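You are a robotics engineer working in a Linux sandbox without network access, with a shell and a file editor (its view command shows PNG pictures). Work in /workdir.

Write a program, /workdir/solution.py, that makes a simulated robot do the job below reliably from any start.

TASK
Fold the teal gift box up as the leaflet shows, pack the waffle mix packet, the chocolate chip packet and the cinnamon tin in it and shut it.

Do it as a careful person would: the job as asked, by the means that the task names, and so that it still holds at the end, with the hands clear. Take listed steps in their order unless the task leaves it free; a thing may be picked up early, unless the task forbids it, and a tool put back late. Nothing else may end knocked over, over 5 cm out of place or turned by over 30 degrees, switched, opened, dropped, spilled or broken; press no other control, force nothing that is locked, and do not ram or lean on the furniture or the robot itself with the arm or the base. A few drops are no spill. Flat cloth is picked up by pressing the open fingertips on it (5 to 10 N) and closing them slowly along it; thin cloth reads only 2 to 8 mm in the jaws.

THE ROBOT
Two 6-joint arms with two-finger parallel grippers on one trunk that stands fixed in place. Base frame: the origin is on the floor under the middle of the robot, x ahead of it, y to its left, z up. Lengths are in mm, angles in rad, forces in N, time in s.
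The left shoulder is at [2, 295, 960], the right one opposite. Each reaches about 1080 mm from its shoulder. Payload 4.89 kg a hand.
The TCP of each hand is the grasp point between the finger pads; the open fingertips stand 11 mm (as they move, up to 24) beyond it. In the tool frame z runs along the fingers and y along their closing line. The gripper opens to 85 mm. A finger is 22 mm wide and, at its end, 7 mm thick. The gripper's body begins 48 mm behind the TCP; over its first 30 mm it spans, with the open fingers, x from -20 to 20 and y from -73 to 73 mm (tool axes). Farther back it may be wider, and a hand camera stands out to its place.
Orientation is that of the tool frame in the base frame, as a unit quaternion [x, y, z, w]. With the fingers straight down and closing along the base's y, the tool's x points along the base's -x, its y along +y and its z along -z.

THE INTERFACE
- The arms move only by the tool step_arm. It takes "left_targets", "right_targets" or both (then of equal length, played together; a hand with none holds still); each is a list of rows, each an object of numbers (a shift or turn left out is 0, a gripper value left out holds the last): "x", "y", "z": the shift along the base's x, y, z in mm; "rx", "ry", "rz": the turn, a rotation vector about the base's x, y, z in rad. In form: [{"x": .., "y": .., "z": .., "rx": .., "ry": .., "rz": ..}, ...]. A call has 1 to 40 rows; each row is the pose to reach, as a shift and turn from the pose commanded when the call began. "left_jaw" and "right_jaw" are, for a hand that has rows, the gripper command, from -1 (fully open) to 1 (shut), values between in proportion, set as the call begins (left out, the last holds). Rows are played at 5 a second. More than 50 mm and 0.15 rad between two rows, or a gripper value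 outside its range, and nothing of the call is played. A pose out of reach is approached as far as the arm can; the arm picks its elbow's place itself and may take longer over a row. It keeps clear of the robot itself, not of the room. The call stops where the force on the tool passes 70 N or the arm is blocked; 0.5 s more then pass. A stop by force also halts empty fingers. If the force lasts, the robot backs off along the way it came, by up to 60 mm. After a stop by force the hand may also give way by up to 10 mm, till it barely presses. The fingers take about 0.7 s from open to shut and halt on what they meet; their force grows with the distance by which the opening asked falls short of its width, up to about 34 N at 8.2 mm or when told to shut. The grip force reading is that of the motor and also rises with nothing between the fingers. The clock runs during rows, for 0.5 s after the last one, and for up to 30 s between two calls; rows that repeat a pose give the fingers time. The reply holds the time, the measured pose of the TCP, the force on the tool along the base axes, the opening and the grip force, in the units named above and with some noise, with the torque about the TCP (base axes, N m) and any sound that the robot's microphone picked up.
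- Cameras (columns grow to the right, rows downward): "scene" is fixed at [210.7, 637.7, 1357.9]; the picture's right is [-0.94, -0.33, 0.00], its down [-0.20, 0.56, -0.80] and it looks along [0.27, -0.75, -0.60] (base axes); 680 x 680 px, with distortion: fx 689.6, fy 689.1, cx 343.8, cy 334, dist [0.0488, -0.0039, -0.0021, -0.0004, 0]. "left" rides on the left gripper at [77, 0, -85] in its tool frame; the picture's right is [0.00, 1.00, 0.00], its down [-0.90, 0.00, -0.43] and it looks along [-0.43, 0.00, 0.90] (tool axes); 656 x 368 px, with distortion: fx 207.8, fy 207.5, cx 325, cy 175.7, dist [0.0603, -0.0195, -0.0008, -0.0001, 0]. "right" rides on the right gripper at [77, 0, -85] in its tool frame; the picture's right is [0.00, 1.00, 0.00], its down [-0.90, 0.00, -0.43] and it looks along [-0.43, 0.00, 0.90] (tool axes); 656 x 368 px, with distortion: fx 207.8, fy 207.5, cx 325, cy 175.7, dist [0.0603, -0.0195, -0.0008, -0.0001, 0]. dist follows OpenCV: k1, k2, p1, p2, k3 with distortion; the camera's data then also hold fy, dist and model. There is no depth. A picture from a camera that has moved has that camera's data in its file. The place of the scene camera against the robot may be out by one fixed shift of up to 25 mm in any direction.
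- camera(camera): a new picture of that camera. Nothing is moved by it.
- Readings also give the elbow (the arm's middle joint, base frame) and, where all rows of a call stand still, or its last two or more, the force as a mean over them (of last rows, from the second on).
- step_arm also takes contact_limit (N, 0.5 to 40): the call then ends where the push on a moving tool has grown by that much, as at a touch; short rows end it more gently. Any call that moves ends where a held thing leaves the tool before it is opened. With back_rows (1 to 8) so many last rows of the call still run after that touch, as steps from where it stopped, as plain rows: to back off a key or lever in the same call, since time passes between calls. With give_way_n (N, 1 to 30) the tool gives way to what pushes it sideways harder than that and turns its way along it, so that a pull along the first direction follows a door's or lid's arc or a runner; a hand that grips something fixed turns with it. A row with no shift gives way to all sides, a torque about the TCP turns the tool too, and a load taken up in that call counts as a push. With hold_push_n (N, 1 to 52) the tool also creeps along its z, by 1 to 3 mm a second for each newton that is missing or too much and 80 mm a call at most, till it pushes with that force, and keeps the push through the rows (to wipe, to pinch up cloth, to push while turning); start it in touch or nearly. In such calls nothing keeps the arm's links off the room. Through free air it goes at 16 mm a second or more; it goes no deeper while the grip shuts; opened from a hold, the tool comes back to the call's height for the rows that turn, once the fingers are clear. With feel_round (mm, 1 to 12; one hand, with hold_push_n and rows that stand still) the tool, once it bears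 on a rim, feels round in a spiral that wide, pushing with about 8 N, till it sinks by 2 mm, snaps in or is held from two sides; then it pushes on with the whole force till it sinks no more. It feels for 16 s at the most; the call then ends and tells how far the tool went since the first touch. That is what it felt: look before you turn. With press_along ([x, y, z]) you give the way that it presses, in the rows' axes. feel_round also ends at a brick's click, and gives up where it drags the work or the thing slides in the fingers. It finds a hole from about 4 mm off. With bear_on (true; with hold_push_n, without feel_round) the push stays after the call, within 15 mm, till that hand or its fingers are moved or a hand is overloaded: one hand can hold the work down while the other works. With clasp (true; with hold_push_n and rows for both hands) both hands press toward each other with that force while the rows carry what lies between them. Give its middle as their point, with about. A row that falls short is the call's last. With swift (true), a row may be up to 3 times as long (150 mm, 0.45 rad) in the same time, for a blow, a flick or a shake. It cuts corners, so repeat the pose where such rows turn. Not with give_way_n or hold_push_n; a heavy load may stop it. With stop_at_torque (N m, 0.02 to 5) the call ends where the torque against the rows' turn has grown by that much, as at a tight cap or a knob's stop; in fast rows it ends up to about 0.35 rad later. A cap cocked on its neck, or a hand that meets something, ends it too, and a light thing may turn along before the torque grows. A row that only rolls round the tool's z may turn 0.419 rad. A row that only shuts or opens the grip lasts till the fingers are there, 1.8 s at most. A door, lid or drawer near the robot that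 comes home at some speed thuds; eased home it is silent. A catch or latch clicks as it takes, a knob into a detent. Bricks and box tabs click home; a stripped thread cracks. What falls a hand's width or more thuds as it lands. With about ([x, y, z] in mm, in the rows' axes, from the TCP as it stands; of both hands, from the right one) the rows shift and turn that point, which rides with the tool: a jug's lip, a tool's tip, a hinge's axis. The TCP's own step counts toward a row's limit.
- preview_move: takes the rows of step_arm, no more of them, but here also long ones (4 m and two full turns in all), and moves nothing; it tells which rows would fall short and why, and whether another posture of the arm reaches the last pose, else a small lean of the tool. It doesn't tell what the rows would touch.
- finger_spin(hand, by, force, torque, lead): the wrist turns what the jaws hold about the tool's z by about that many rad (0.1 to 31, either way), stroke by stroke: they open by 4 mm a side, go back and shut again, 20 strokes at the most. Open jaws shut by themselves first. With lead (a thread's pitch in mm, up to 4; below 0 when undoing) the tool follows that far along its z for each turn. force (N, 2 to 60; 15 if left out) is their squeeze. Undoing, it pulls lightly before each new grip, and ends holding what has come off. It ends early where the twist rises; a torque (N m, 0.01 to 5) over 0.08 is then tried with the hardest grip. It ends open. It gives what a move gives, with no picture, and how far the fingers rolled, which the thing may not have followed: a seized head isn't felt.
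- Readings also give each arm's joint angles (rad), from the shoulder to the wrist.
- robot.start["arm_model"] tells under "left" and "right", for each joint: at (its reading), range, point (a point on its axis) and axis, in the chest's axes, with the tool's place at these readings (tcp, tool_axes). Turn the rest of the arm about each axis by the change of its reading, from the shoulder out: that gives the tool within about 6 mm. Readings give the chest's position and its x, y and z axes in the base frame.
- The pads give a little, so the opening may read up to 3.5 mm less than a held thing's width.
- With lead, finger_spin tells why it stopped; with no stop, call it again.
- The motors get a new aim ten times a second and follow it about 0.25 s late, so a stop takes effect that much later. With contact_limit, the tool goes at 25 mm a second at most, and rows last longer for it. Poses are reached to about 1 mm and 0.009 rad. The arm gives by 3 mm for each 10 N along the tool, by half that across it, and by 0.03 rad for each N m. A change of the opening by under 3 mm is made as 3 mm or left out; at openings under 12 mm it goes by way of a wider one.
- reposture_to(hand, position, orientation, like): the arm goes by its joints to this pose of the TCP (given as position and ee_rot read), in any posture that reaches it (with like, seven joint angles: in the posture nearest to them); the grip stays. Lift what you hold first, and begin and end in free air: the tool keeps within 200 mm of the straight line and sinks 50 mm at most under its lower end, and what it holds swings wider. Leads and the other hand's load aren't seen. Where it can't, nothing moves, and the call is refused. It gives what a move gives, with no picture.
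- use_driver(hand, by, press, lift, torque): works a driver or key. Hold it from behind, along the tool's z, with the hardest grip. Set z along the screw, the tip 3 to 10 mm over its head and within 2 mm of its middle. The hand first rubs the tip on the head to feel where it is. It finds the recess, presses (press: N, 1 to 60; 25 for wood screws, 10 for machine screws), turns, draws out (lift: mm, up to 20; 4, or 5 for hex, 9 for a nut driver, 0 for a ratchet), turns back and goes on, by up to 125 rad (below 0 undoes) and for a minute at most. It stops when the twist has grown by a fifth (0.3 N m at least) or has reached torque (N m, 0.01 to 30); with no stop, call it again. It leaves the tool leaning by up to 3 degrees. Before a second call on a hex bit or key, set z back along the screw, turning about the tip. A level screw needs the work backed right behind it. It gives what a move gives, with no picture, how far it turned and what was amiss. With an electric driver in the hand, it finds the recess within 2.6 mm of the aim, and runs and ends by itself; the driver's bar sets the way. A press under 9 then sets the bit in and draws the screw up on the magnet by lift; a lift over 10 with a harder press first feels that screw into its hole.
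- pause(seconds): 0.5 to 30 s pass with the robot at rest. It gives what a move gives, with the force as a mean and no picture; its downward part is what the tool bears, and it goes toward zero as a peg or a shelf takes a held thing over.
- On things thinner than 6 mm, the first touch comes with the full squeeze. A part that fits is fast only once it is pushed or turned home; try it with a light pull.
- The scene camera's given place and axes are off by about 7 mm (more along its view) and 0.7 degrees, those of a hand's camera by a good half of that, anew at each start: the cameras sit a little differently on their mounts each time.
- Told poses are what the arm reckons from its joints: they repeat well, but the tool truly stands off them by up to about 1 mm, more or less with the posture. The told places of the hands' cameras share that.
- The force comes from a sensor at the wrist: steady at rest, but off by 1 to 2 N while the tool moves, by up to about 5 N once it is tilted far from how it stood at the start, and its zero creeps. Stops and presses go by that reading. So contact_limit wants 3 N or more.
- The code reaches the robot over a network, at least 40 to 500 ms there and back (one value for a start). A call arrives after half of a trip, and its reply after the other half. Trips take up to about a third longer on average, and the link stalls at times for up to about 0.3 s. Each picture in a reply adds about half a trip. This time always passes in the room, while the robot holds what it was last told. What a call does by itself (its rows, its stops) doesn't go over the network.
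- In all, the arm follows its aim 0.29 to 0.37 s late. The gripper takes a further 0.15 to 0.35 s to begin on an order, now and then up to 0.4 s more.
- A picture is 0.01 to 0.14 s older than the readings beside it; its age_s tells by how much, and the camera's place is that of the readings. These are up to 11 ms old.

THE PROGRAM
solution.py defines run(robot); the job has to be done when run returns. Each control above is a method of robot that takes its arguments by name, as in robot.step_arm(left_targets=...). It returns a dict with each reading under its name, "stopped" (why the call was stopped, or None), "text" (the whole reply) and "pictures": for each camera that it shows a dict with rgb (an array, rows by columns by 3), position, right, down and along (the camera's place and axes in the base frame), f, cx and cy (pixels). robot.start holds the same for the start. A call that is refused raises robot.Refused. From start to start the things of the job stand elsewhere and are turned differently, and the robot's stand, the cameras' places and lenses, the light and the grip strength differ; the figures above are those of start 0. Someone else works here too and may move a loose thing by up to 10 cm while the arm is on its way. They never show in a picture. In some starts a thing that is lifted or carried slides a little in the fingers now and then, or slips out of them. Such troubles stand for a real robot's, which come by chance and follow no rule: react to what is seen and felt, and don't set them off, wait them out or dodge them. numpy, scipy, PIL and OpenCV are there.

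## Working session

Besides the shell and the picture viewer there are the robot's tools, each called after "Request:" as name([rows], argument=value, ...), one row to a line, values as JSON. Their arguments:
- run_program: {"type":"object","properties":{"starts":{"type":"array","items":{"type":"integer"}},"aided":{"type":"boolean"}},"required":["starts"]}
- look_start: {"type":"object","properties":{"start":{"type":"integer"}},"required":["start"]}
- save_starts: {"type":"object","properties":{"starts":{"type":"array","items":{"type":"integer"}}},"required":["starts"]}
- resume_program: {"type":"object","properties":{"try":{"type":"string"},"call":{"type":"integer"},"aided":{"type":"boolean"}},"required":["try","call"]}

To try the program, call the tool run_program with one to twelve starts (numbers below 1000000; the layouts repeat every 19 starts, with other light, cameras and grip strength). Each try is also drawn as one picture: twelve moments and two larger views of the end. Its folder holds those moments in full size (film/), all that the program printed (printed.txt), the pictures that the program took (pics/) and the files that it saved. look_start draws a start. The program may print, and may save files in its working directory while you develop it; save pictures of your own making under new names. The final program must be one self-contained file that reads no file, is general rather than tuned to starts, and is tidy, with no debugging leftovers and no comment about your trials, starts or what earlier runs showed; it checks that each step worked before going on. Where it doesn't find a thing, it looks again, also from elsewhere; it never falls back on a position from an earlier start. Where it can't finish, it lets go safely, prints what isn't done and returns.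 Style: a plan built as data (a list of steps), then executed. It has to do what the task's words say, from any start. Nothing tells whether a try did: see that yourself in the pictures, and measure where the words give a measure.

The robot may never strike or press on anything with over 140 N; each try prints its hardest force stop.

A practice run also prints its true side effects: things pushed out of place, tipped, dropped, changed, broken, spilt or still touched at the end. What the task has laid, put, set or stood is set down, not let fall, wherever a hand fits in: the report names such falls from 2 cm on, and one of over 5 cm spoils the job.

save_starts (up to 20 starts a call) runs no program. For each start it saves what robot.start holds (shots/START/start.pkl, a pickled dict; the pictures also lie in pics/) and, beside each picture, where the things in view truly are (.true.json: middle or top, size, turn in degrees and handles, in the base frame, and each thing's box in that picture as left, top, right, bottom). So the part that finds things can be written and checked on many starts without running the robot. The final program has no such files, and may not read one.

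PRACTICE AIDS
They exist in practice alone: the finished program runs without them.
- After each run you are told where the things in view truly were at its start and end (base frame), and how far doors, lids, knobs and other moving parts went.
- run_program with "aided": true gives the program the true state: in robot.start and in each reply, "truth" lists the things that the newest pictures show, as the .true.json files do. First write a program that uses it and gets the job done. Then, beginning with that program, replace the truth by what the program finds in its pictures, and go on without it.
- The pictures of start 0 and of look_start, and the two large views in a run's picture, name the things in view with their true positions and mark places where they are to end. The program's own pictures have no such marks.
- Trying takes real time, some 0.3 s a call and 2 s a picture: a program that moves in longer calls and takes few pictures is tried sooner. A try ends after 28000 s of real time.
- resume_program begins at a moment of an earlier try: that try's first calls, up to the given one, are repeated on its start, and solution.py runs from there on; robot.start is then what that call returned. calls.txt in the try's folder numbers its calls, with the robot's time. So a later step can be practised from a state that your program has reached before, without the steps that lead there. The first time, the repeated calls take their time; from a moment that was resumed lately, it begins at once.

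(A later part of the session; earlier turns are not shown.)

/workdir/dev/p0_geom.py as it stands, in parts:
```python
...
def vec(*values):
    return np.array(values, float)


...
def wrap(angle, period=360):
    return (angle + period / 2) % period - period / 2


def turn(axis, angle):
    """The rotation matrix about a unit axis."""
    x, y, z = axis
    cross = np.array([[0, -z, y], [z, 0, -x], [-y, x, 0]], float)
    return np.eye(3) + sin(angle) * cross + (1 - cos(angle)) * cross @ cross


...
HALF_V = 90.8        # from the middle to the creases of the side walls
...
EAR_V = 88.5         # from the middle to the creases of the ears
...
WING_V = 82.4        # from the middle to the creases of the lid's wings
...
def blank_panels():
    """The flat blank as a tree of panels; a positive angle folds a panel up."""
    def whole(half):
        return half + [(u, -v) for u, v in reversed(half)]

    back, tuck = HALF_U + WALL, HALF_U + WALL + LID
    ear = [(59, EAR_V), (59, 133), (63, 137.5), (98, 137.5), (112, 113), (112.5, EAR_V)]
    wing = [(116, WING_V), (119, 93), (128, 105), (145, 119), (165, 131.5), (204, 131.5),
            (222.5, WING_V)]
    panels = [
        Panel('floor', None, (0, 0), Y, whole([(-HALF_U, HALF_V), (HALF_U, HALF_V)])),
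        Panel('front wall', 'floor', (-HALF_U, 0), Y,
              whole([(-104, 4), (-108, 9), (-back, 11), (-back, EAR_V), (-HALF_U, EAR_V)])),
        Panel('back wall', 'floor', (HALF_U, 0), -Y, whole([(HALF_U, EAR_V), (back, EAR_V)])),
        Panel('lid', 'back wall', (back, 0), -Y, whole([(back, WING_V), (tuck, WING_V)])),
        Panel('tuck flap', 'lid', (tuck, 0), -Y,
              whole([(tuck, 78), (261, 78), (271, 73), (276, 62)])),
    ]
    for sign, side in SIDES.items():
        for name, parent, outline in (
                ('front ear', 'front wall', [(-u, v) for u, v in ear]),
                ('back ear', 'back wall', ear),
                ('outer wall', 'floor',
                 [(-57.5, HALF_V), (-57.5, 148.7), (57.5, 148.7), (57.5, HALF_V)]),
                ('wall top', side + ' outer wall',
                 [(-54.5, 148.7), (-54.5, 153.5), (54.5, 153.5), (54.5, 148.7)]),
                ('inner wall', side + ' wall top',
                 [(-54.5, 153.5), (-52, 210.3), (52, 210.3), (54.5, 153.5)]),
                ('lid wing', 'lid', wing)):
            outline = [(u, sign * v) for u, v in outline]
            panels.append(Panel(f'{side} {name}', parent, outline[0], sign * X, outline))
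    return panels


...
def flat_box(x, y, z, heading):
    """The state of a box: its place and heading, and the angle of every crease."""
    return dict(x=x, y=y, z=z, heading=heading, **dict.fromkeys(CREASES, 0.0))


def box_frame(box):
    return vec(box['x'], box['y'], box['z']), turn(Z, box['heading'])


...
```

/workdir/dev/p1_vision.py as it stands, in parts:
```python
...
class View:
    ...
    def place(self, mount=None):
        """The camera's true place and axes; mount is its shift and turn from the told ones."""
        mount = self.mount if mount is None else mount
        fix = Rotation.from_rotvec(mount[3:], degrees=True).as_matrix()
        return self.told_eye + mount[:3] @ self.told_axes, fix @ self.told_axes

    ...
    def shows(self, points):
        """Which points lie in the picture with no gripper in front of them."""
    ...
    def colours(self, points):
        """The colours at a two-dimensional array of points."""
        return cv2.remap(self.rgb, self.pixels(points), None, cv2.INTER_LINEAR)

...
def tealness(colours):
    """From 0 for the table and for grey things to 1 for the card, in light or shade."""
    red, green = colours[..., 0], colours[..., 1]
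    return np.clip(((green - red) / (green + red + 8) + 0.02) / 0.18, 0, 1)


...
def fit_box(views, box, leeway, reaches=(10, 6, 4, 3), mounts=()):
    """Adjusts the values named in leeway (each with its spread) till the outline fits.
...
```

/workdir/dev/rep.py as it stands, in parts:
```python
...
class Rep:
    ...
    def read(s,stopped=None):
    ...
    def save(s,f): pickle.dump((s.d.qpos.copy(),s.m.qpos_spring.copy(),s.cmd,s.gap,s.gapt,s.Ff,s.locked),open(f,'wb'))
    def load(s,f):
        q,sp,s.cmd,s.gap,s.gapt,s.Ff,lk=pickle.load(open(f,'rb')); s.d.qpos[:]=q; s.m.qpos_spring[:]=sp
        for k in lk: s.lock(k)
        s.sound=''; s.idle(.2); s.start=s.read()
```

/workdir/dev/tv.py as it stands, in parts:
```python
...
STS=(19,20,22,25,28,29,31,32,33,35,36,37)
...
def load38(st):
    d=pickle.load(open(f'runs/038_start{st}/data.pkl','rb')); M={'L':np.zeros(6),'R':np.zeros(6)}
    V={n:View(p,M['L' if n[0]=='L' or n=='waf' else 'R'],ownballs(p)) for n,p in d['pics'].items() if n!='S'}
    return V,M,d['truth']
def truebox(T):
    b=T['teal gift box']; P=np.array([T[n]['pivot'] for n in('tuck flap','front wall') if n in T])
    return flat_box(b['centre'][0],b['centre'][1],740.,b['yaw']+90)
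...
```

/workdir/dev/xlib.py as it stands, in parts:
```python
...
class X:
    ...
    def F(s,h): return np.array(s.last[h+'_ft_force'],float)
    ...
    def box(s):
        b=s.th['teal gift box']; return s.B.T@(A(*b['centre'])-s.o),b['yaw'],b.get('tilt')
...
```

View /workdir/tmp/m.png

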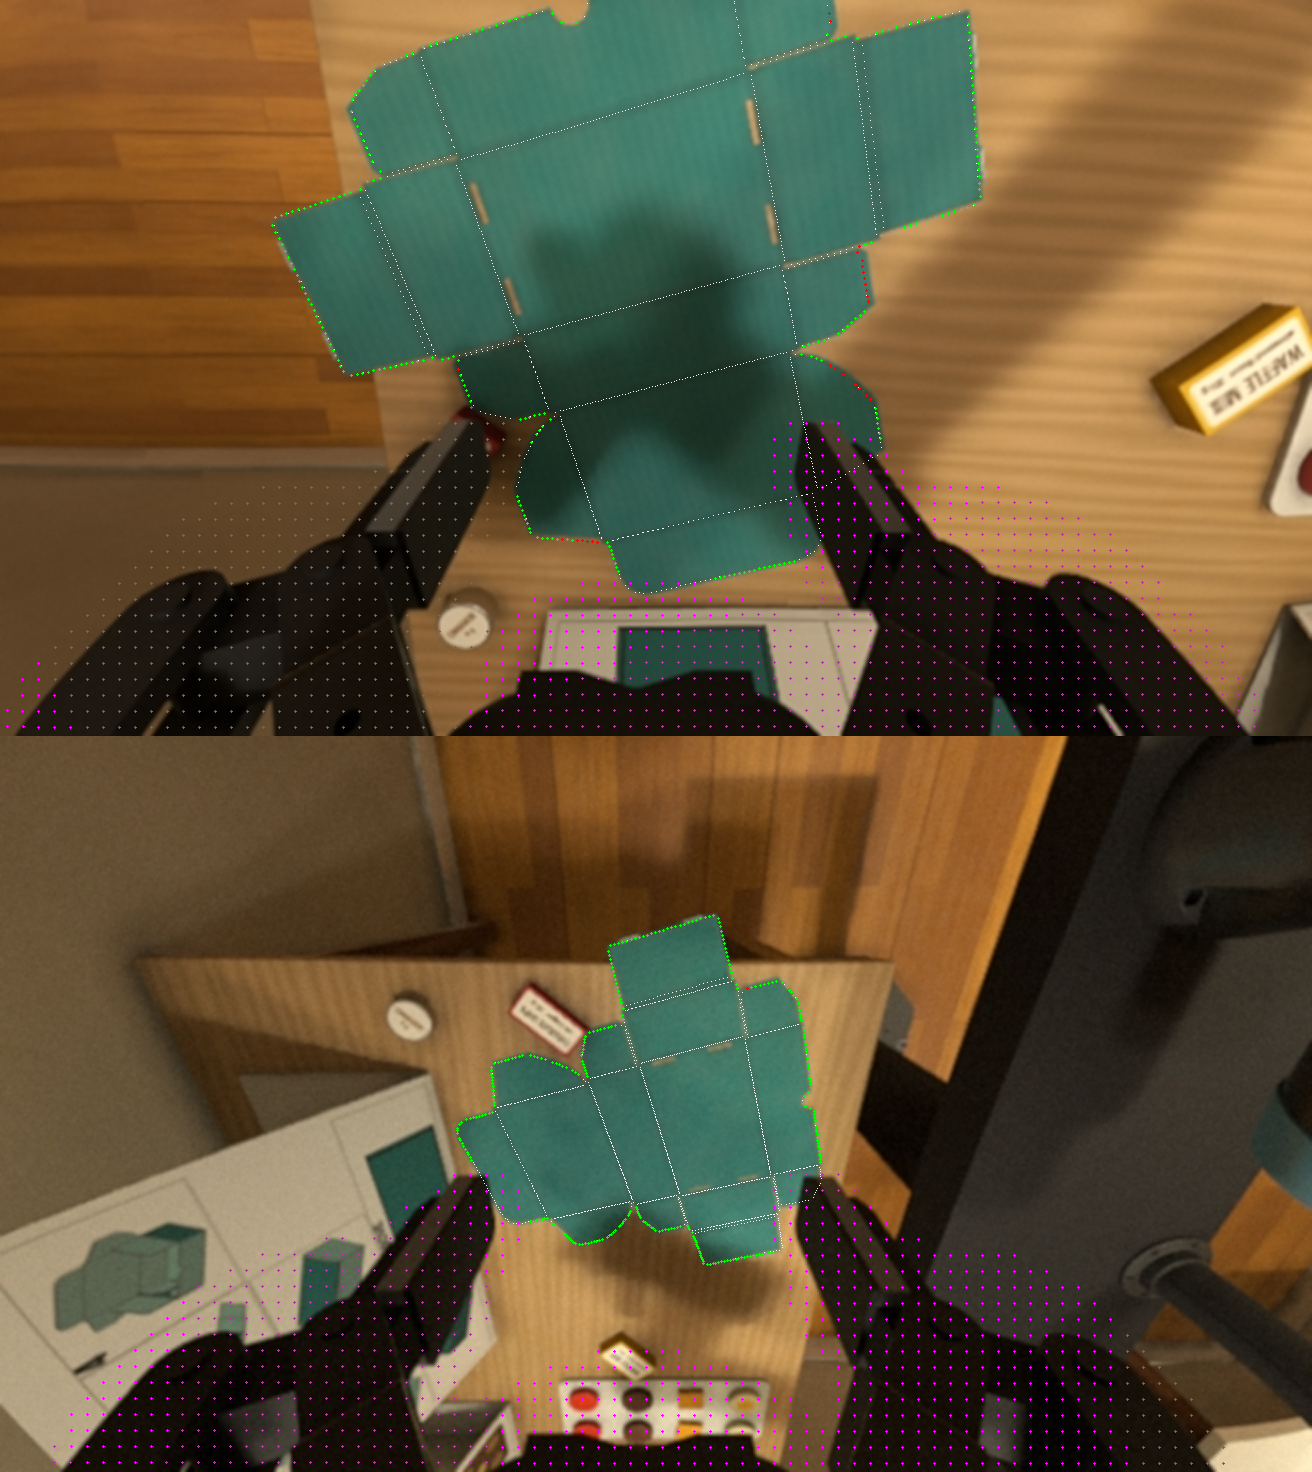

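```bash
cd /workdir && cat > tmp/t1.py <<'E'
exec(open('dev/tv.py').read())
us=np.arange(-125,290,.25); vs_=np.arange(-220,220,.25); acc=np.zeros((len(vs_),len(us),3)); w=np.zeros((len(vs_),len(us)))
for st in STS:
    V,M,T=load38(st); b=truebox(T)
    vs=[V[n] for n in('L1','L2','L3','L4','R1','R2','R3','R4')]
    f=fit_box(vs,b,dict(x=20,y=20,heading=5),mounts=list(M.values())); o,B=box_frame(f.box)
    print(st,np.array([f.box[k]-b[k] for k in('x','y','heading')]),M['L'],M['R'])
    G=o+us[None,:,None]*B[:,0]+vs_[:,None,None]*B[:,1]+Z*1.8
    for n in('L3','L4','R3','R4'):
        v=V[n]; c=v.colours(G); ok=cv2.resize(v.shows(G[::8,::8]).astype(np.uint8),G.shape[1::-1],interpolation=0)*(v.place()[0][2]/np.linalg.norm(G-v.place()[0],axis=-1))**4
        acc+=c*ok[...,None]; w+=ok
im=acc/np.maximum(w,1e-9)[...,None]; im=(im+im[::-1])/2; np.save('tmp/avg.npy',im.astype(np.float32))
h=im[len(vs_)//2:]; out=np.ascontiguousarray((h[...,::-1]*1.5).clip(0,255).astype(np.uint8))
for p in PANELS: cv2.polylines(out,[np.round((np.array(p.outline)+[125,0])*64).astype(np.int32)],True,(0,0,255),1,cv2.LINE_AA,4)
cv2.imwrite('tmp/m.png',out)
s=h[...,1]-h[...,0]; m=(s>(np.median(s[s>20])+np.median(s[s<-20]))/2).astype(np.uint8)
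c=max(cv2.findContours(m,cv2.RETR_EXTERNAL,cv2.CHAIN_APPROX_NONE)[0],key=len)
print([(round(float(a/4-125),1),round(float(b/4),1)) for a,b in cv2.approxPolyDP(c,1.8,True)[:,0]])
E
python3 tmp/t1.py
```

```text
19 [-0.7 -0.7  0.5] [ 0.7  2.7  3.  -0.  -0.5  0.5] [ 1.1 -2.7  0.9 -0.2 -0.1  0.2]
20 [ 0.2 -0.7  0.5] [ 0.4  1.5  0.1 -0.1 -0.   0. ] [3.7 1.5 3.2 0.1 0.1 0.2]
22 [-0.2  0.8  0.5] [ 4.   1.6 -5.7  0.2 -0.2 -0. ] [ 1.3  1.4  0.9 -0.2 -0.2 -0.6]
25 [-0.2 -0.4 -0.1] [ 0.4 -3.7 -6.8  0.  -0.4  0. ] [-0.3  1.6 -2.7  0.3  0.   0.2]
28 [-0.2 -0.6 -0.2] [ 0.5 -1.2  9.1 -0.1  0.  -0.1] [ 5.6 -3.4 -3.7  0.2 -0.2 -0.3]
29 [-1.4  0.3  0.2] [ 0.8  0.5 -9.5  0.1 -0.5 -0. ] [ 1.2 -1.6 -7.5  0.3  0.2  0.1]
31 [ 0.4  0.1 -0. ] [-2.7  2.1 -1.4  0.1 -0.2  0.2] [ 6.1 -0.3 -2.3  0.1  0.3 -0. ]
32 [-0.3  0.3 -0.3] [ 1.7  2.7 -6.2  0.1 -0.2 -0.1] [-0.1 -3.5  8.1  0.1 -0.   0.1]
33 [0.8 0.4 0.4] [-0.9  1.8  7.6  0.4 -0.2  0.3] [ 3.6  1.4 -5.   0.4 -0.1  0.3]
35 [ 0.5 -0.   0.5] [ 2.3  1.3 -3.2  0.  -0.1  0.1] [-0.8 -3.3 -3.3  0.2 -0.1  0.2]
36 [ 0.   1.1 -0.4] [-2.3  1.7 -3.3  0.2 -0.3 -0.3] [ -2.8  -0.2 -11.4  -0.1  -0.1   0.1]
37 [-0.6  1.7 -0.5] [ 0.6 -1.4  1.9  0.1 -0.3  0. ] [-1.2  4.3  1.5  0.2  0.1 -0.3]
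[(-113.5, 13.2), (-113.5, 85.8), (-111.8, 91.0), (-110.8, 110.5), (-109.8, 116.2), (-98.0, 137.2), (-95.5, 139.8), (-63.2, 140.0), (-58.5, 136.8), (-57.0, 137.2), (-56.2, 146.5), (-53.0, 151.2), (-50.2, 207.5), (-49.8, 208.8), (-48.0, 210.0), (-41.2, 210.2), (-38.2, 211.2), (-22.2, 211.5), (-16.0, 210.0), (16.8, 210.0), (22.5, 211.5), (38.8, 211.2), (43.0, 210.0), (49.8, 209.5), (50.8, 208.2), (51.2, 205.2), (53.5, 153.2), (54.2, 150.0), (56.8, 147.2), (57.8, 136.8), (58.8, 136.2), (62.5, 139.2), (64.5, 140.0), (94.8, 140.0), (96.8, 139.2), (99.2, 136.0), (110.5, 115.5), (112.2, 91.5), (115.5, 84.5), (116.5, 84.5), (117.5, 86.0), (118.8, 91.2), (122.0, 98.2), (127.8, 106.0), (135.8, 113.8), (141.5, 118.2), (160.5, 130.2), (165.8, 132.0), (199.8, 132.0), (201.5, 131.2), (203.0, 129.2), (217.8, 86.8), (220.0, 83.2), (222.8, 82.0), (224.5, 79.5), (226.8, 78.0), (255.8, 78.0), (264.2, 76.0), (269.2, 72.8), (273.5, 67.8), (275.5, 63.8), (277.0, 56.2), (276.8, 0.0), (-102.8, 0.0), (-103.5, 3.8), (-105.2, 6.8), (-108.0, 9.2), (-112.2, 11.0)]
```

View /workdir/tmp/m.png

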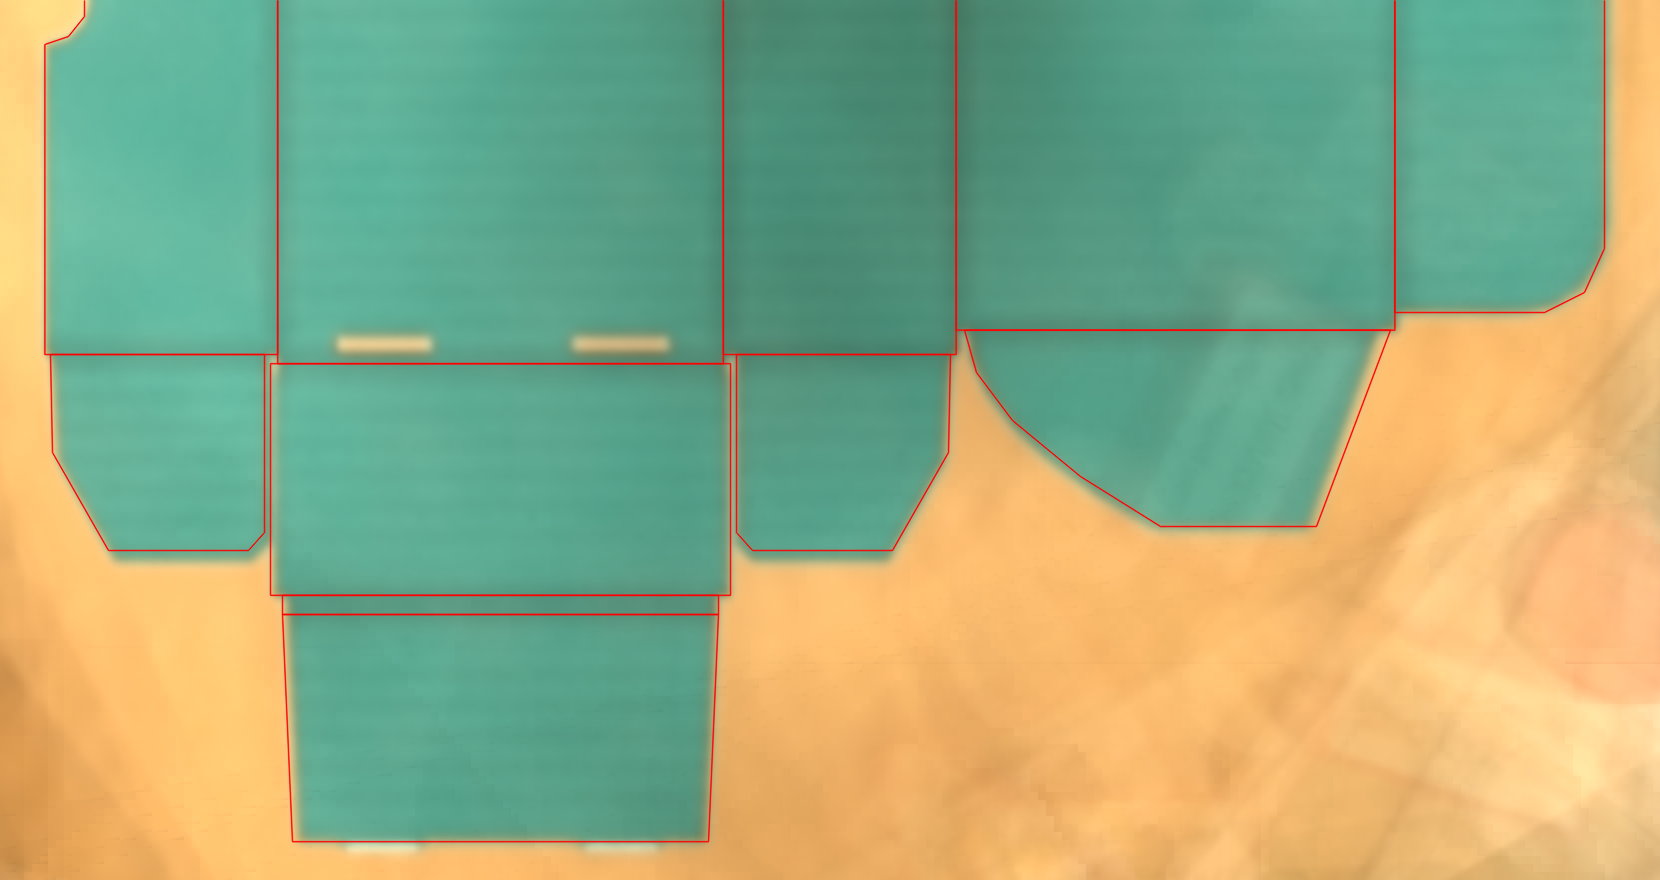

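```bash
cd /workdir && python3 - <<'E'
s=open('dev/p0_geom.py').read()
a=s.index("    ear = ["); b=s.index("    panels = [")
s=s[:a]+"""    ear = [(58.5, EAR_V), (58.5, 136), (62.5, 140), (96.5, 140), (110.5, 115), (112, EAR_V)]
    wing = [(116.5, WING_V), (121.5, 98), (127.5, 106), (141, 118), (163, 132), (201.5, 132),
            (219, WING_V)]
"""+s[b:]
s=s.replace("(261, 78), (271, 73), (276, 62)","(258, 78), (268.5, 73), (274.5, 64.5), (276.5, 56)")
s=s.replace("57.5, HALF_V","56.7, HALF_V").replace("57.5, 148.7","56.7, 148.7").replace("54.5, 1","53.6, 1").replace("52, 210.3","50.4, 210")
s=s.replace("(-104, 4), (-108, 9), (-back, 11)","(-103.7, 4), (-108, 9), (-back, 11.3)")
open('dev/p0_geom.py','w').write(s)
E
cat > tmp/t1.py <<'E'
exec(open('dev/tv.py').read())
rows=[]
for st in (19,25,28,29,36,37):
    V,M,T=load38(st); b=truebox(T)
    f=fit_box([V[n] for n in('L1','L2','L3','L4','R1','R2','R3','R4')],b,dict(x=20,y=20,heading=5),mounts=list(M.values())); m=fit_box.last[1]; print(st,np.median(abs(m)),f.matched,len(m))
    row=[]
    for n,vn in(('waffle mix packet',('L1','L2','waf')),('chocolate chip packet',('R1','L2','cho')),('cinnamon tin',('R1','R2','cin'))):
        t=T[n]; B=turn(Z,t['yaw']); a=np.arange(-55,55,.6); c=np.arange(-38,38,.6)
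        G=vec(*t['centre'][:2],t['foot_top_z'][1])+a[None,:,None]*B[:,0]-c[:,None,None]*B[:,1]
        for k in vn: row.append(V[k].colours(G)[...,::-1])
    rows.append(np.hstack(row))
cv2.imwrite('tmp/m.png',np.vstack(rows))
E
python3 tmp/t1.py
```

```text
19 0.17245280295404974 2170 2174
25 0.16327417314210546 2126 2130
28 0.14546558833577716 2315 2324
29 0.17568839545270265 2269 2276
36 0.12722287189207293 2038 2041
37 0.13423633836562177 1903 1910[ WARN:0@1.551] global loadsave.cpp:1063 imwrite_ Unsupported depth image for selected encoder is fallbacked to CV_8U.
```

View /workdir/tmp/m.png

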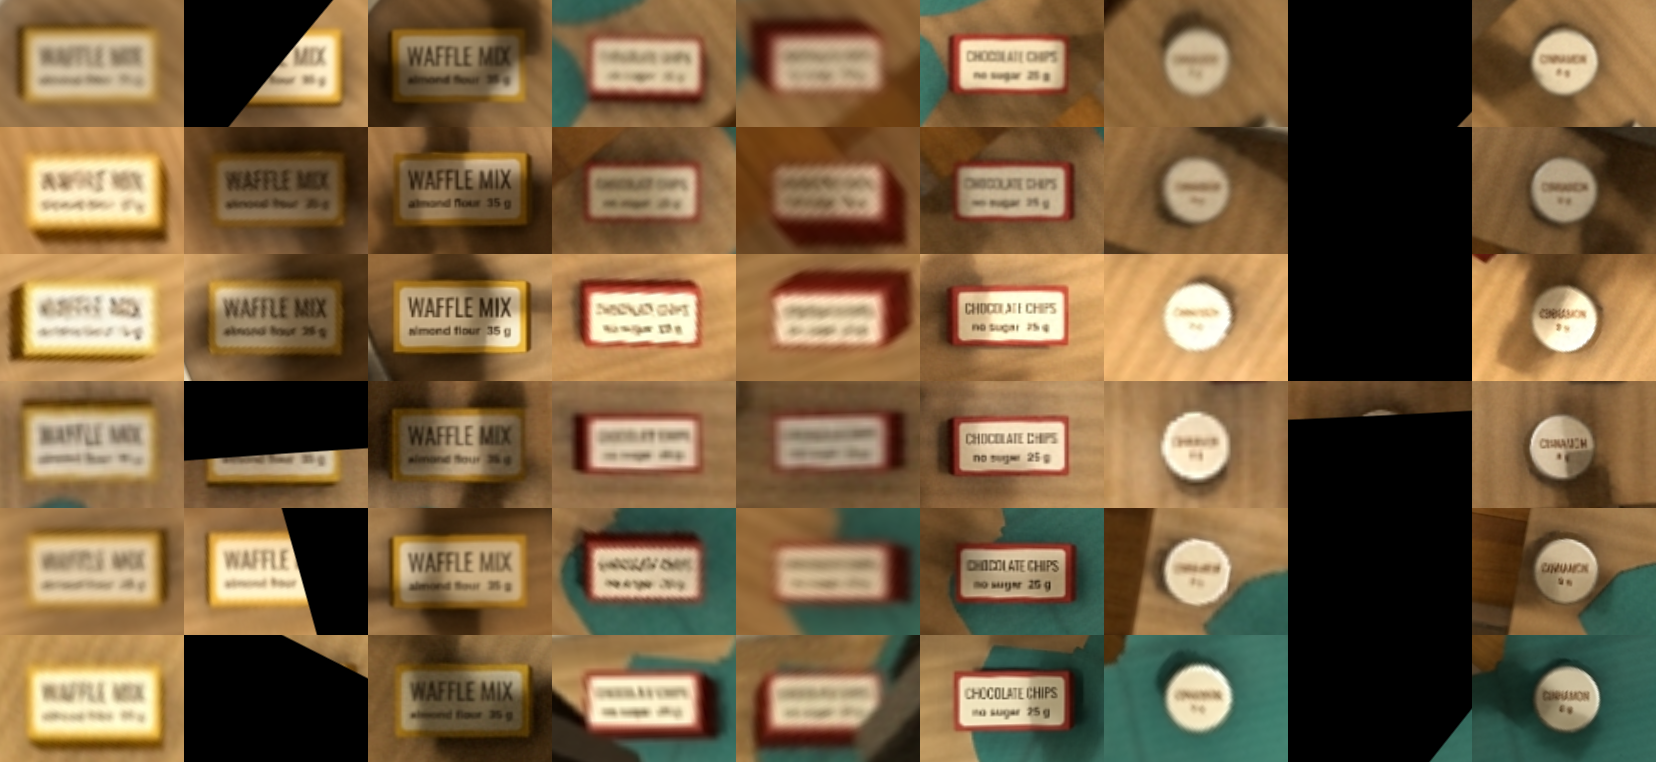

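```bash
cd /workdir && cat > dev/p2_scene.py <<'E'


# ---------------------------------------------------------------- the things on the table

class Grid:
    """Square cells on a level plane; rows go along x and columns along y."""

    def __init__(self, low, high, step):
        self.low, self.step = vec(*low), step
        axes = (np.arange(a, b, step) for a, b in zip(low, high))
        self.xy = np.stack(np.meshgrid(*axes, indexing='ij'), -1).astype(float)

    def points(self, z):
        return np.dstack([self.xy, np.full(self.xy.shape[:2], z)])

    def shown(self, view, z):
        """The cells that a view shows."""
        coarse = view.shows(self.points(z)[::3, ::3]).astype(np.uint8)
        return cv2.erode(cv2.resize(coarse, self.xy.shape[1::-1]), np.ones((3, 3))) > 0

    def cover(self, outlines):
        """The cells inside any of some outlines."""
        mask = np.zeros(self.xy.shape[:2], np.uint8)
        for outline in outlines:
            cells = (np.asarray(outline)[:, :2] - self.low) / self.step
            cv2.fillPoly(mask, [np.round(cells[:, ::-1] * 16).astype(np.int32)], 1, shift=4)
        return mask > 0

    def room(self, mask):
        """For each cell, the distance to the nearest one outside the mask."""
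        return cv2.distanceTransform(np.pad(mask, 1).astype(np.uint8), cv2.DIST_L2,
                                     5)[1:-1, 1:-1] * self.step

    def peak(self, values):
        cell = np.unravel_index(np.argmax(values), values.shape)
        return float(values[cell]), self.xy[cell]


REACHED = (140, -560), (920, 620)     # the part of the table that the hands can work on


def stencil(step, radius):
    return Grid([-(radius // step) * step] * 2, [radius + 0.1] * 2, step)


def placed(points, place, heading):
    """Points of a thing's own plane in the base frame's x and y."""
    return np.asarray(points, float)[:, :2] @ turn(Z, heading)[:2, :2].T + place[:2]


def blank_outlines(place, heading):
    return [placed(panel.outline, place, heading) for panel in PANELS]


def find_blank(views, z):
    """Roughly where the flat blank lies, or None."""
    grid = Grid(*REACHED, 5)
    votes, seen = 0, 0
    for view in views:
        shown = grid.shown(view, z)
        votes = votes + shown * (2 * tealness(view.colours(grid.points(z))) - 1)
        seen = seen + shown
    votes = (votes / np.maximum(seen, 1)).astype(np.float32)
    found = []
    for heading in range(-180, 180, 4):
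        shape = stencil(5, 290).cover(blank_outlines(vec(0, 0), heading)).astype(np.float32)
        match = cv2.filter2D(votes, -1, shape / shape.sum(), borderType=cv2.BORDER_CONSTANT)
        found.append((*grid.peak(match), heading))
    score, place, heading = max(found, key=lambda entry: entry[0])
    return flat_box(*place, z, heading) if score > 0.55 else None


Item = namedtuple('Item', 'name length width height channels contrast')
WAFFLE = Item('waffle mix packet', 80, 44, 18, (0.3, 0.7, -1), 0.25)
CHOCOLATE = Item('chocolate chip packet', 70, 36, 17, (1, -1, 0), 0.25)
TIN = Item('cinnamon tin', 40, 40, 17, (0, 0, -1), 0.25)
ITEMS = (WAFFLE, CHOCOLATE, TIN)

Sighting = namedtuple('Sighting', 'place heading score')


def rim_probes(item):
    """Stretches of points on an item's rim, and of points on the white within it."""
    if item is TIN:
        angles = np.arange(0, 360, 7.5).reshape(8, 6)
        around = np.stack([cos(angles), sin(angles)], -1)
        return 23 * around, 16.5 * around
    share = np.linspace(0.05, 0.95, 10)

    def frame(a, b):
        stretches = [[(sign * a * s, side * b) for s in share]
                     for sign in (1, -1) for side in (1, -1)]
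        return np.array(stretches + [[(sign * a, b * (2 * s - 1)) for s in share]
                                     for sign in (1, -1)])

    a, b = item.length / 2, item.width / 2
    return frame(a - 1.5, b - 1.3), frame(a - 6.5, b - 6)


def rim_signal(item, colours):
    """High on the item's rim and low on its label."""
    return np.log(colours + 6) @ np.array(item.channels, np.float32)


def weakest(contrasts):
    return np.sort(contrasts, axis=0)[:2].mean(axis=0)


def find_item(item, view, z, grid, allowed=True):
    """The best match for an item that rests at height z, at a cell of the grid."""
    top = z + item.height
    signal = rim_signal(item, view.colours(grid.points(top)))
    allowed = allowed & (grid.room(grid.shown(view, top)) > item.width / 2)
    rims, labels = rim_probes(item)
    radius = int(item.length / 1.6 / grid.step) + 2
    best = Sighting(vec(0, 0), 0, -1)
    for heading in [0] if item is TIN else range(0, 180, 6):
        contrasts = []
        for rim, label in zip(rims, labels):
            kernel = np.zeros((2 * radius + 1,) * 2, np.float32)
            for points, weight in ((rim, 1), (label, -1)):
                cells = np.round(placed(points, vec(0, 0), heading) / grid.step).astype(int)
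                np.add.at(kernel, tuple((cells + radius).T), weight / len(points))
            contrasts.append(cv2.filter2D(signal, -1, kernel))
        score, place = grid.peak(np.where(allowed, weakest(contrasts), -1))
        if score > best.score:
            best = Sighting(place, heading, score)
    return sharpen(item, view, top, best) if best.score > 0 else best


def sharpen(item, view, top, sighting):
    """Refines a sighting to a fraction of a millimetre."""
    probes = np.array(rim_probes(item))

    def contrasts(pose):
        points = placed(probes.reshape(-1, 2), pose, pose[2])
        points = np.column_stack([points, np.full(len(points), top)])[None]
        rim, label = rim_signal(item, view.colours(points)).reshape(probes.shape[:3]).mean(axis=2)
        return rim - label if view.shows(points).mean() > 0.9 else np.full(len(rim), -1.0)

    moves = np.array(np.meshgrid(*[(0, -1, 1)] * 3)).reshape(3, -1).T * (1, 1, item is not TIN)
    pose = vec(*sighting.place, sighting.heading)
    for step in (1.5, 1.5, 1, 0.5):
        pose = max(pose + step * moves,
                   key=lambda trial: np.sqrt(np.maximum(contrasts(trial), 0)).sum())
    return Sighting(pose[:2], pose[2], float(weakest(contrasts(pose))))
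E
cat > tmp/t1.py <<'E'
exec(open('dev/tv.py').read())
ims=[]; cal={}
for st in STS:
    V,M,T=load38(st); sv=[V[n] for n in('L1','L2','R1','R2')]; t0=time.time()
    b=find_blank(sv,740); tb=truebox(T)
    f=fit_box([V[n] for n in('L1','L2','L3','L4','R1','R2','R3','R4')],b,dict(x=20,y=20,heading=5),mounts=list(M.values())); cal[st]=(f.box,M)
    print(st,np.array([b[k]-tb[k] for k in('x','y','heading')]),f.matched,'%.1fs'%(time.time()-t0),end=' ')
    g=Grid(*REACHED,2)
    for it,cn in zip(ITEMS,('waf','cho','cin')):
        t=T[it.name]; c=vec(*t['centre'][:2]); near=np.linalg.norm(g.xy-c,axis=-1)<20
        S=[find_item(it,v,740,g,near).score for v in sv]; F=max((find_item(it,v,740,g,~near) for v in sv),key=lambda s:s.score)
        s=find_item(it,V[cn],740,Grid(c-110,c+110,1.5))
        print('|',' '.join('%.0f'%(100*max(x,0)) for x in S),'F%.0f'%(100*F.score),F.place.astype(int),'c%.0f'%(100*s.score),s.place-c,'' if it is TIN else '%.0f'%wrap(s.heading-t['yaw'],180),end=' ')
    print('%.0fs'%(time.time()-t0))
pickle.dump(cal,open('tmp/cal.pkl','wb'))
E
python3 tmp/t1.py
```

```text
19 [-3.  1.  1.] 2170 0.4s | 26 0 0 16 F24 [ 576 -267] c80 [-1.5  0.5] 0 | 0 12 19 0 F11 [601 377] c62 [ 0.  -0.5] 0 | 0 0 78 0 F22 [455 437] c98 [0. 0.]  34s
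20 [ 5. -4.  2.] 2056 0.4s | 22 64 0 10 F16 [362 335] c78 [-1.  1.] -0 | 0 0 18 0 F11 [651 336] c46 [ 0. -1.] 0 | 0 0 57 0 F21 [541 192] c69 [ 0.  -0.5]  33s
22 [1. 4. 2.] 2098 0.4s | 45 0 0 11 F11 [ 485 -166] c90 [-0.5  1. ] -0 | 0 16 29 59 F10 [553 477] c77 [0. 1.] 0 | 0 0 60 0 F21 [ 467 -137] c93 [1.5 1.5]  34s
25 [ 0. -4.  0.] 2126 0.4s | 18 63 0 12 F8 [401 349] c84 [-1.5  0.5] -0 | 0 13 34 0 F14 [553 282] c61 [0.5 0. ] 0 | 0 0 89 0 F15 [ 497 -373] c99 [1.  0.5]  31s
28 [ 5. -1.  1.] 2315 0.4s | 23 58 21 28 F17 [ 640 -325] c80 [-1.  -1.5] 1 | 0 14 54 0 F14 [602 283] c69 [-1.5 -1. ] 0 | 0 86 69 0 F42 [341 474] c90 [0.  1.5]  35s
29 [-3.  0.  1.] 2269 0.4s | 20 0 0 16 F20 [ 293 -308] c72 [0.  0.5] 0 | 0 20 26 60 F12 [738 155] c58 [ 1.  -1.5] 0 | 0 74 88 0 F21 [ 353 -345] c84 [-0.5 -2. ]  34s
31 [4. 1. 1.] 2077 0.4s | 0 47 18 24 F18 [412 335] c84 [0.5 1.5] 0 | 0 3 45 0 F10 [700 331] c79 [0. 0.] 0 | 0 69 79 0 F24 [ 330 -260] c48 [ 1.  -0.5]  35s
32 [-2.  9. -2.] 2314 0.5s | 24 1 11 19 F18 [ 298 -307] c70 [0. 0.] 0 | 0 10 15 43 F11 [554 436] c54 [ 0. -1.] 0 | 0 0 72 0 F17 [ 361 -341] c99 [ 0. -1.]  36s
33 [4. 0. 1.] 2048 0.4s | 36 0 0 0 F23 [ 385 -145] c88 [1. 0.] 0 | 10 40 20 67 F14 [602 428] c73 [-0.5  1. ] 0 | 72 86 75 79 F21 [ 398 -141] c88 [1.  0.5]  33s
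35 [-1.  1.  0.] 2219 0.4s | 0 34 0 23 F17 [363 335] c74 [0.  1.5] 2 | 0 16 48 0 F11 [651 337] c80 [0. 0.] 0 | 0 0 80 0 F16 [237 225] c89 [0.5 0.5]  36s
36 [-1.  0.  1.] 2038 0.5s | 29 2 0 30 F13 [314 385] c61 [-1. -2.] 1 | 0 14 17 0 F10 [601 378] c74 [1. 0.] 0 | 0 70 83 0 F14 [455 438] c72 [0.5 1.5]  39s
37 [-4. -1. -2.] 1903 0.5s | 19 0 0 0 F10 [270 143] c84 [-1.5  1. ] -0 | 0 1 0 50 F13 [650 433] c63 [-1.  1.] 0 | 0 0 81 0 F18 [ 705 -137] c86 [-1.5  2.5]  37s
```

```bash
cd /workdir && sed -i 's/return frame(a - 1.5, b - 1.3), frame(a - 6.5, b - 6)/return frame(a - 1.5, b - 1.2), frame(a - 8.5, b - 8)/; s/range(0, 180, 6)/range(0, 180, 9)/' dev/p2_scene.py && cat > tmp/t1.py <<'E'
exec(open('dev/tv.py').read())
cal=pickle.load(open('tmp/cal.pkl','rb'))
for st in STS:
    V,M,T=load38(st); t0=time.time()
    for k in M: M[k][:]=cal[st][1][k]
    sv=[V[n] for n in('L1','L2','R1','R2','L3','L4','R3','R4')]
    print(st,end=' ')
    g=Grid(*REACHED,3)
    for it,cn in zip(ITEMS,('waf','cho','cin')):
        t=T[it.name]; c=vec(*t['centre'][:2]); near=np.linalg.norm(g.xy-c,axis=-1)<20
        S=[find_item(it,v,740,Grid(c-70,c+70,3)).score for v in sv]; F=max((find_item(it,v,740,g,~near) for v in sv+[V[n] for n in('waf','cho','cin')]),key=lambda s:s.score)
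        s=find_item(it,V[cn],740,Grid(c-110,c+110,2))
        print('|',max(int(100*x) for x in S[:4]),max(int(100*x) for x in S[4:]),'F%.0f'%(100*F.score),F.place.astype(int),'c%.0f'%(100*s.score),s.place-c,'' if it is TIN else '%.0f'%wrap(s.heading-t['yaw'],180),end=' ')
    print('%.0fs'%(time.time()-t0))
E
python3 tmp/t1.py
cat > tmp/t2.py <<'E'
exec(open('dev/tv.py').read())
cal=pickle.load(open('tmp/cal.pkl','rb')); ims=[]
for st in STS:
    V,M,T=load38(st); b=cal[st][0]
    for k in M: M[k][:]=cal[st][1][k]
    g=Grid(*REACHED,4); bl=g.cover(blank_outlines(vec(b['x'],b['y']),b['heading'])); d=g.room(~bl); ring=(d>10)&(d<50)
    best=np.full(bl.shape,-9.); out=np.zeros(bl.shape+(3,))
    for n in('L1','L2','R1','R2','L3','L4','R3','R4'):
        v=V[n]; c=np.log(cv2.blur(v.colours(g.points(740)),(2,2))+6); ok=g.shown(v,740); r=c[ring&ok]; r=r[r[:,1]>np.median(r[:,1])]; c=c-np.median(r,axis=0)
        m=ok&(c[...,1]>best); best[m]=c[...,1][m]; out[m]=c[m]
    s=out[...,0]-out[...,2]; im=np.dstack([128-s*200,128+out[...,1]*100,128+s*200])[::-1,::-1]; ims.append(cv2.resize(im.clip(0,255).astype(np.uint8),None,fx=1.4,fy=1.4))
cv2.imwrite('tmp/m.png',np.vstack([np.hstack(ims[i:i+4]) for i in(0,4,8)]))
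E
python3 tmp/t2.py
```

```text
19 | 29 32 F35 [ 576 -267] c74 [-2.  1.] 2 | 20 8 F14 [603 381] c62 [ 0.  -0.5] -0 | 78 0 F22 [455 437] c98 [0. 0.]  19s
20 | 66 65 F28 [ 723 -202] c79 [-1.   1.5] 0 | 20 79 F14 [653 332] c47 [ 0. -1.] 0 | 56 75 F39 [541 192] c69 [ 0.  -0.5]  17s
22 | 44 2 F33 [ 476 -150] c93 [-0.5  1.5] -0 | 59 73 F20 [555 481] c77 [0. 1.] 0 | 66 1 F27 [595 342] c93 [1.5 1.5]  15s
25 | 66 64 F35 [ 508 -380] c88 [-0.5  0.5] 0 | 36 67 F18 [551 286] c62 [0.5 0. ] 0 | 88 -100 F20 [ 495 -372] c99 [1.  0.5]  16s
28 | 61 56 F30 [ 641 -325] c71 [-1.5 -1.5] 0 | 52 -100 F21 [604 281] c68 [-1.5 -1. ] 0 | 85 4 F41 [506 160] c90 [0.  1.5]  17s
29 | 30 -100 F24 [ 291 -306] c74 [0. 1.] 0 | 60 1 F18 [554 433] c57 [ 1.  -1.5] 0 | 87 82 F21 [ 353 -345] c84 [-0.5 -2. ]  16s
31 | 38 48 F25 [411 335] c86 [0. 1.] 2 | 39 74 F13 [701 336] c78 [0. 0.] 0 | 78 78 F36 [ 681 -305] c48 [ 1.  -0.5]  17s
32 | 27 1 F25 [ 523 -134] c71 [-0.5  0. ] 0 | 44 1 F16 [555 432] c54 [ 0. -1.] 0 | 71 -100 F39 [544 244] c99 [ 0. -1.]  17s
33 | 33 6 F39 [ 385 -145] c103 [-1.   0.5] 0 | 66 72 F20 [603 435] c73 [-0.5  1. ] 0 | 86 84 F36 [ 370 -153] c88 [1.  0.5]  17s
35 | 33 -100 F30 [ 612 -311] c78 [1.  1.5] 0 | 43 67 F15 [587 254] c79 [ 0.  -0.5] 0 | 79 0 F23 [646 325] c89 [0.5 0.5]  18s
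36 | 34 63 F24 [363 314] c59 [-1.5 -2. ] 0 | 15 5 F22 [534 125] c72 [1. 0.] 0 | 82 101 F29 [710  62] c72 [0.5 1.5]  18s
37 | 18 34 F17 [361 432] c86 [-1.5  1. ] -1 | 48 66 F16 [653 436] c61 [-1.  1.] -0 | 81 67 F30 [ 705 -137] c86 [-1.5  2.5]  17s
```

View /workdir/tmp/m.png

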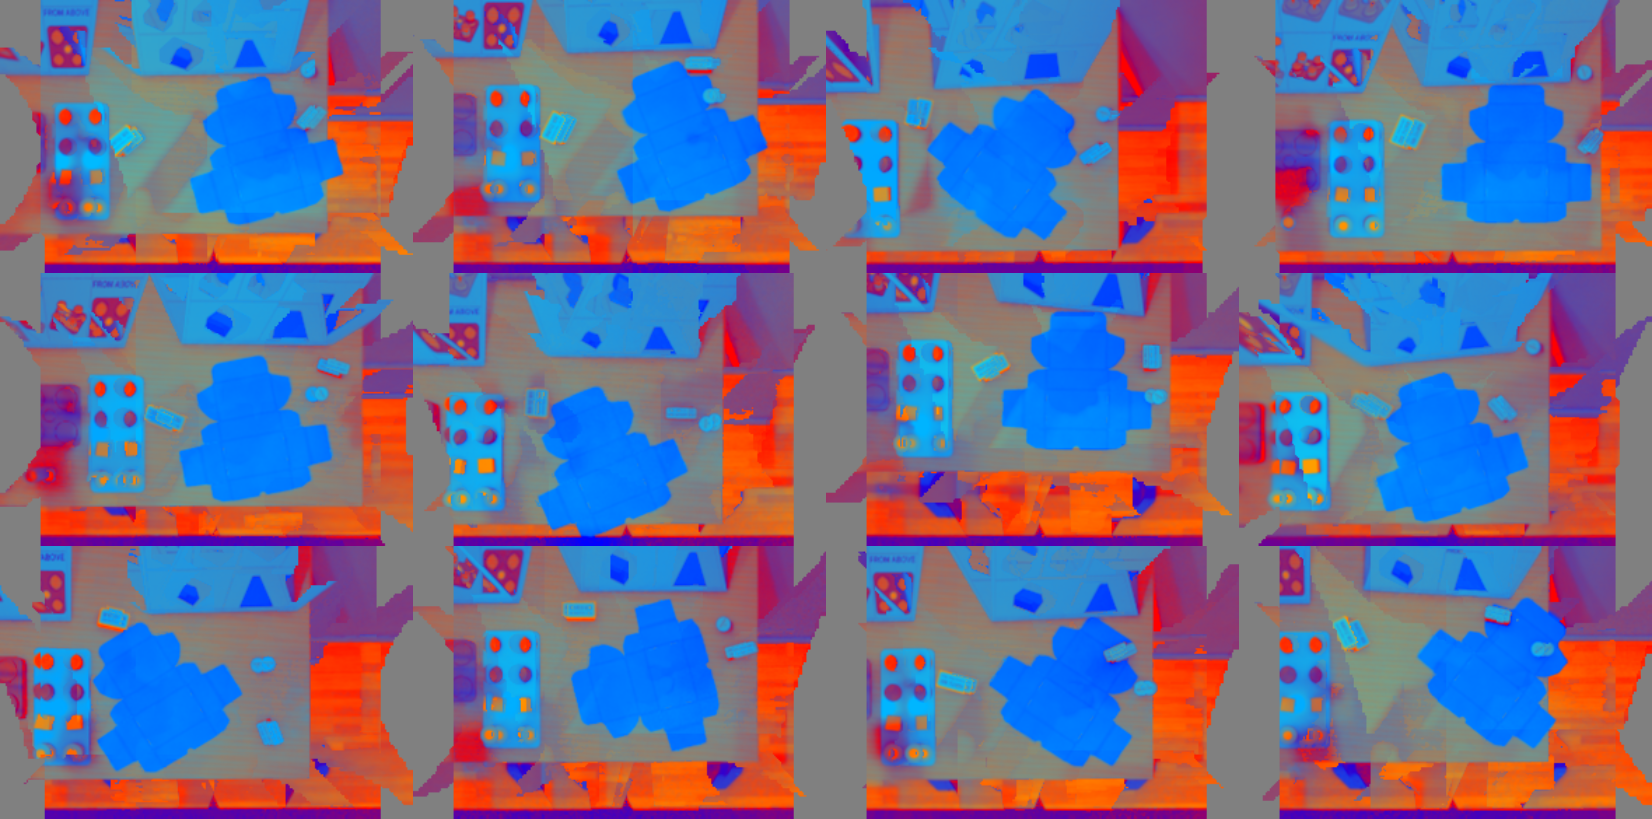

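```bash
cd /workdir
cat runs/*/printed.txt | grep '#' | sed 's/[0-9.]\+/N/g' | cut -c1-230 | sort | uniq -c | sort -rn | head -20; tail -5 runs/036_start8/calls.txt | cut -c1-200; grep -h "Refused" runs/*/printed.txt | head -3
```

```text
     33   # N stops so far: N, the hardest at N N
     15   # N left joints allow a turn about the tool's z of: [N, -N]
      4   # N stops so far: N, the hardest at N N | touch
      3   # N stopped in row N (left hand): the held thing left the tool; the commanded pose is now the measured one
      3   # N right hand out of reach, approached as far as the arm can: row N (row N: the arm would meet the robot's body; short by N mm and N rad)
      2   # N stopped in row N (right hand): the force on the tool changed by as much as was asked; the commanded pose now lies on the row's line, as far along as the tool got
      2   # N stopped in row N (left hand): the force on the tool changed by as much as was asked; the commanded pose now lies on the row's line, as far along as the tool got
      2   # N right joints allow a turn about the tool's z of: [N, -N]
      2   # N right hand out of reach, approached as far as the arm can: row N (row N: the arm would meet the other arm; short by N mm and N rad)
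      2   # N left joints allow a turn about the tool's z of: [N, -N] | stopped in row N (left hand): the force on the tool changed by as much as was asked; the commanded pose now lies on the row's line, as far along as the tool got
      2   # N heard: click, click
      1   # N stops so far: N, the hardest at N N | stopped in row N (right hand): the force on the tool passed its limit at N N (the readings are from after the stop); the commanded pose is now the measured one
      1   # N stopped in row N (right hand): the held thing left the tool; the commanded pose is now the measured one
      1   # N stopped in row N (left hand): the force on the tool passed its limit at N N (the readings are from after the stop); the commanded pose is now the measured one
      1   # N right hand out of reach, approached as far as the arm can: row N (row N: joint N at its end (N is at the shoulder); short by N mm and N rad)
      1   # N left hand out of reach, approached as far as the arm can: row N (row N: the arm would meet the robot's body; short by N mm and N rad)
264 322.9 s step_arm
265 325.1 s step_arm
266 325.4 s camera
267 325.7 s camera
268 326.1 s camera
<class 'list'> ['Refused', 'start']
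Refused: row 1 steps farther than a row can; nothing moved
```

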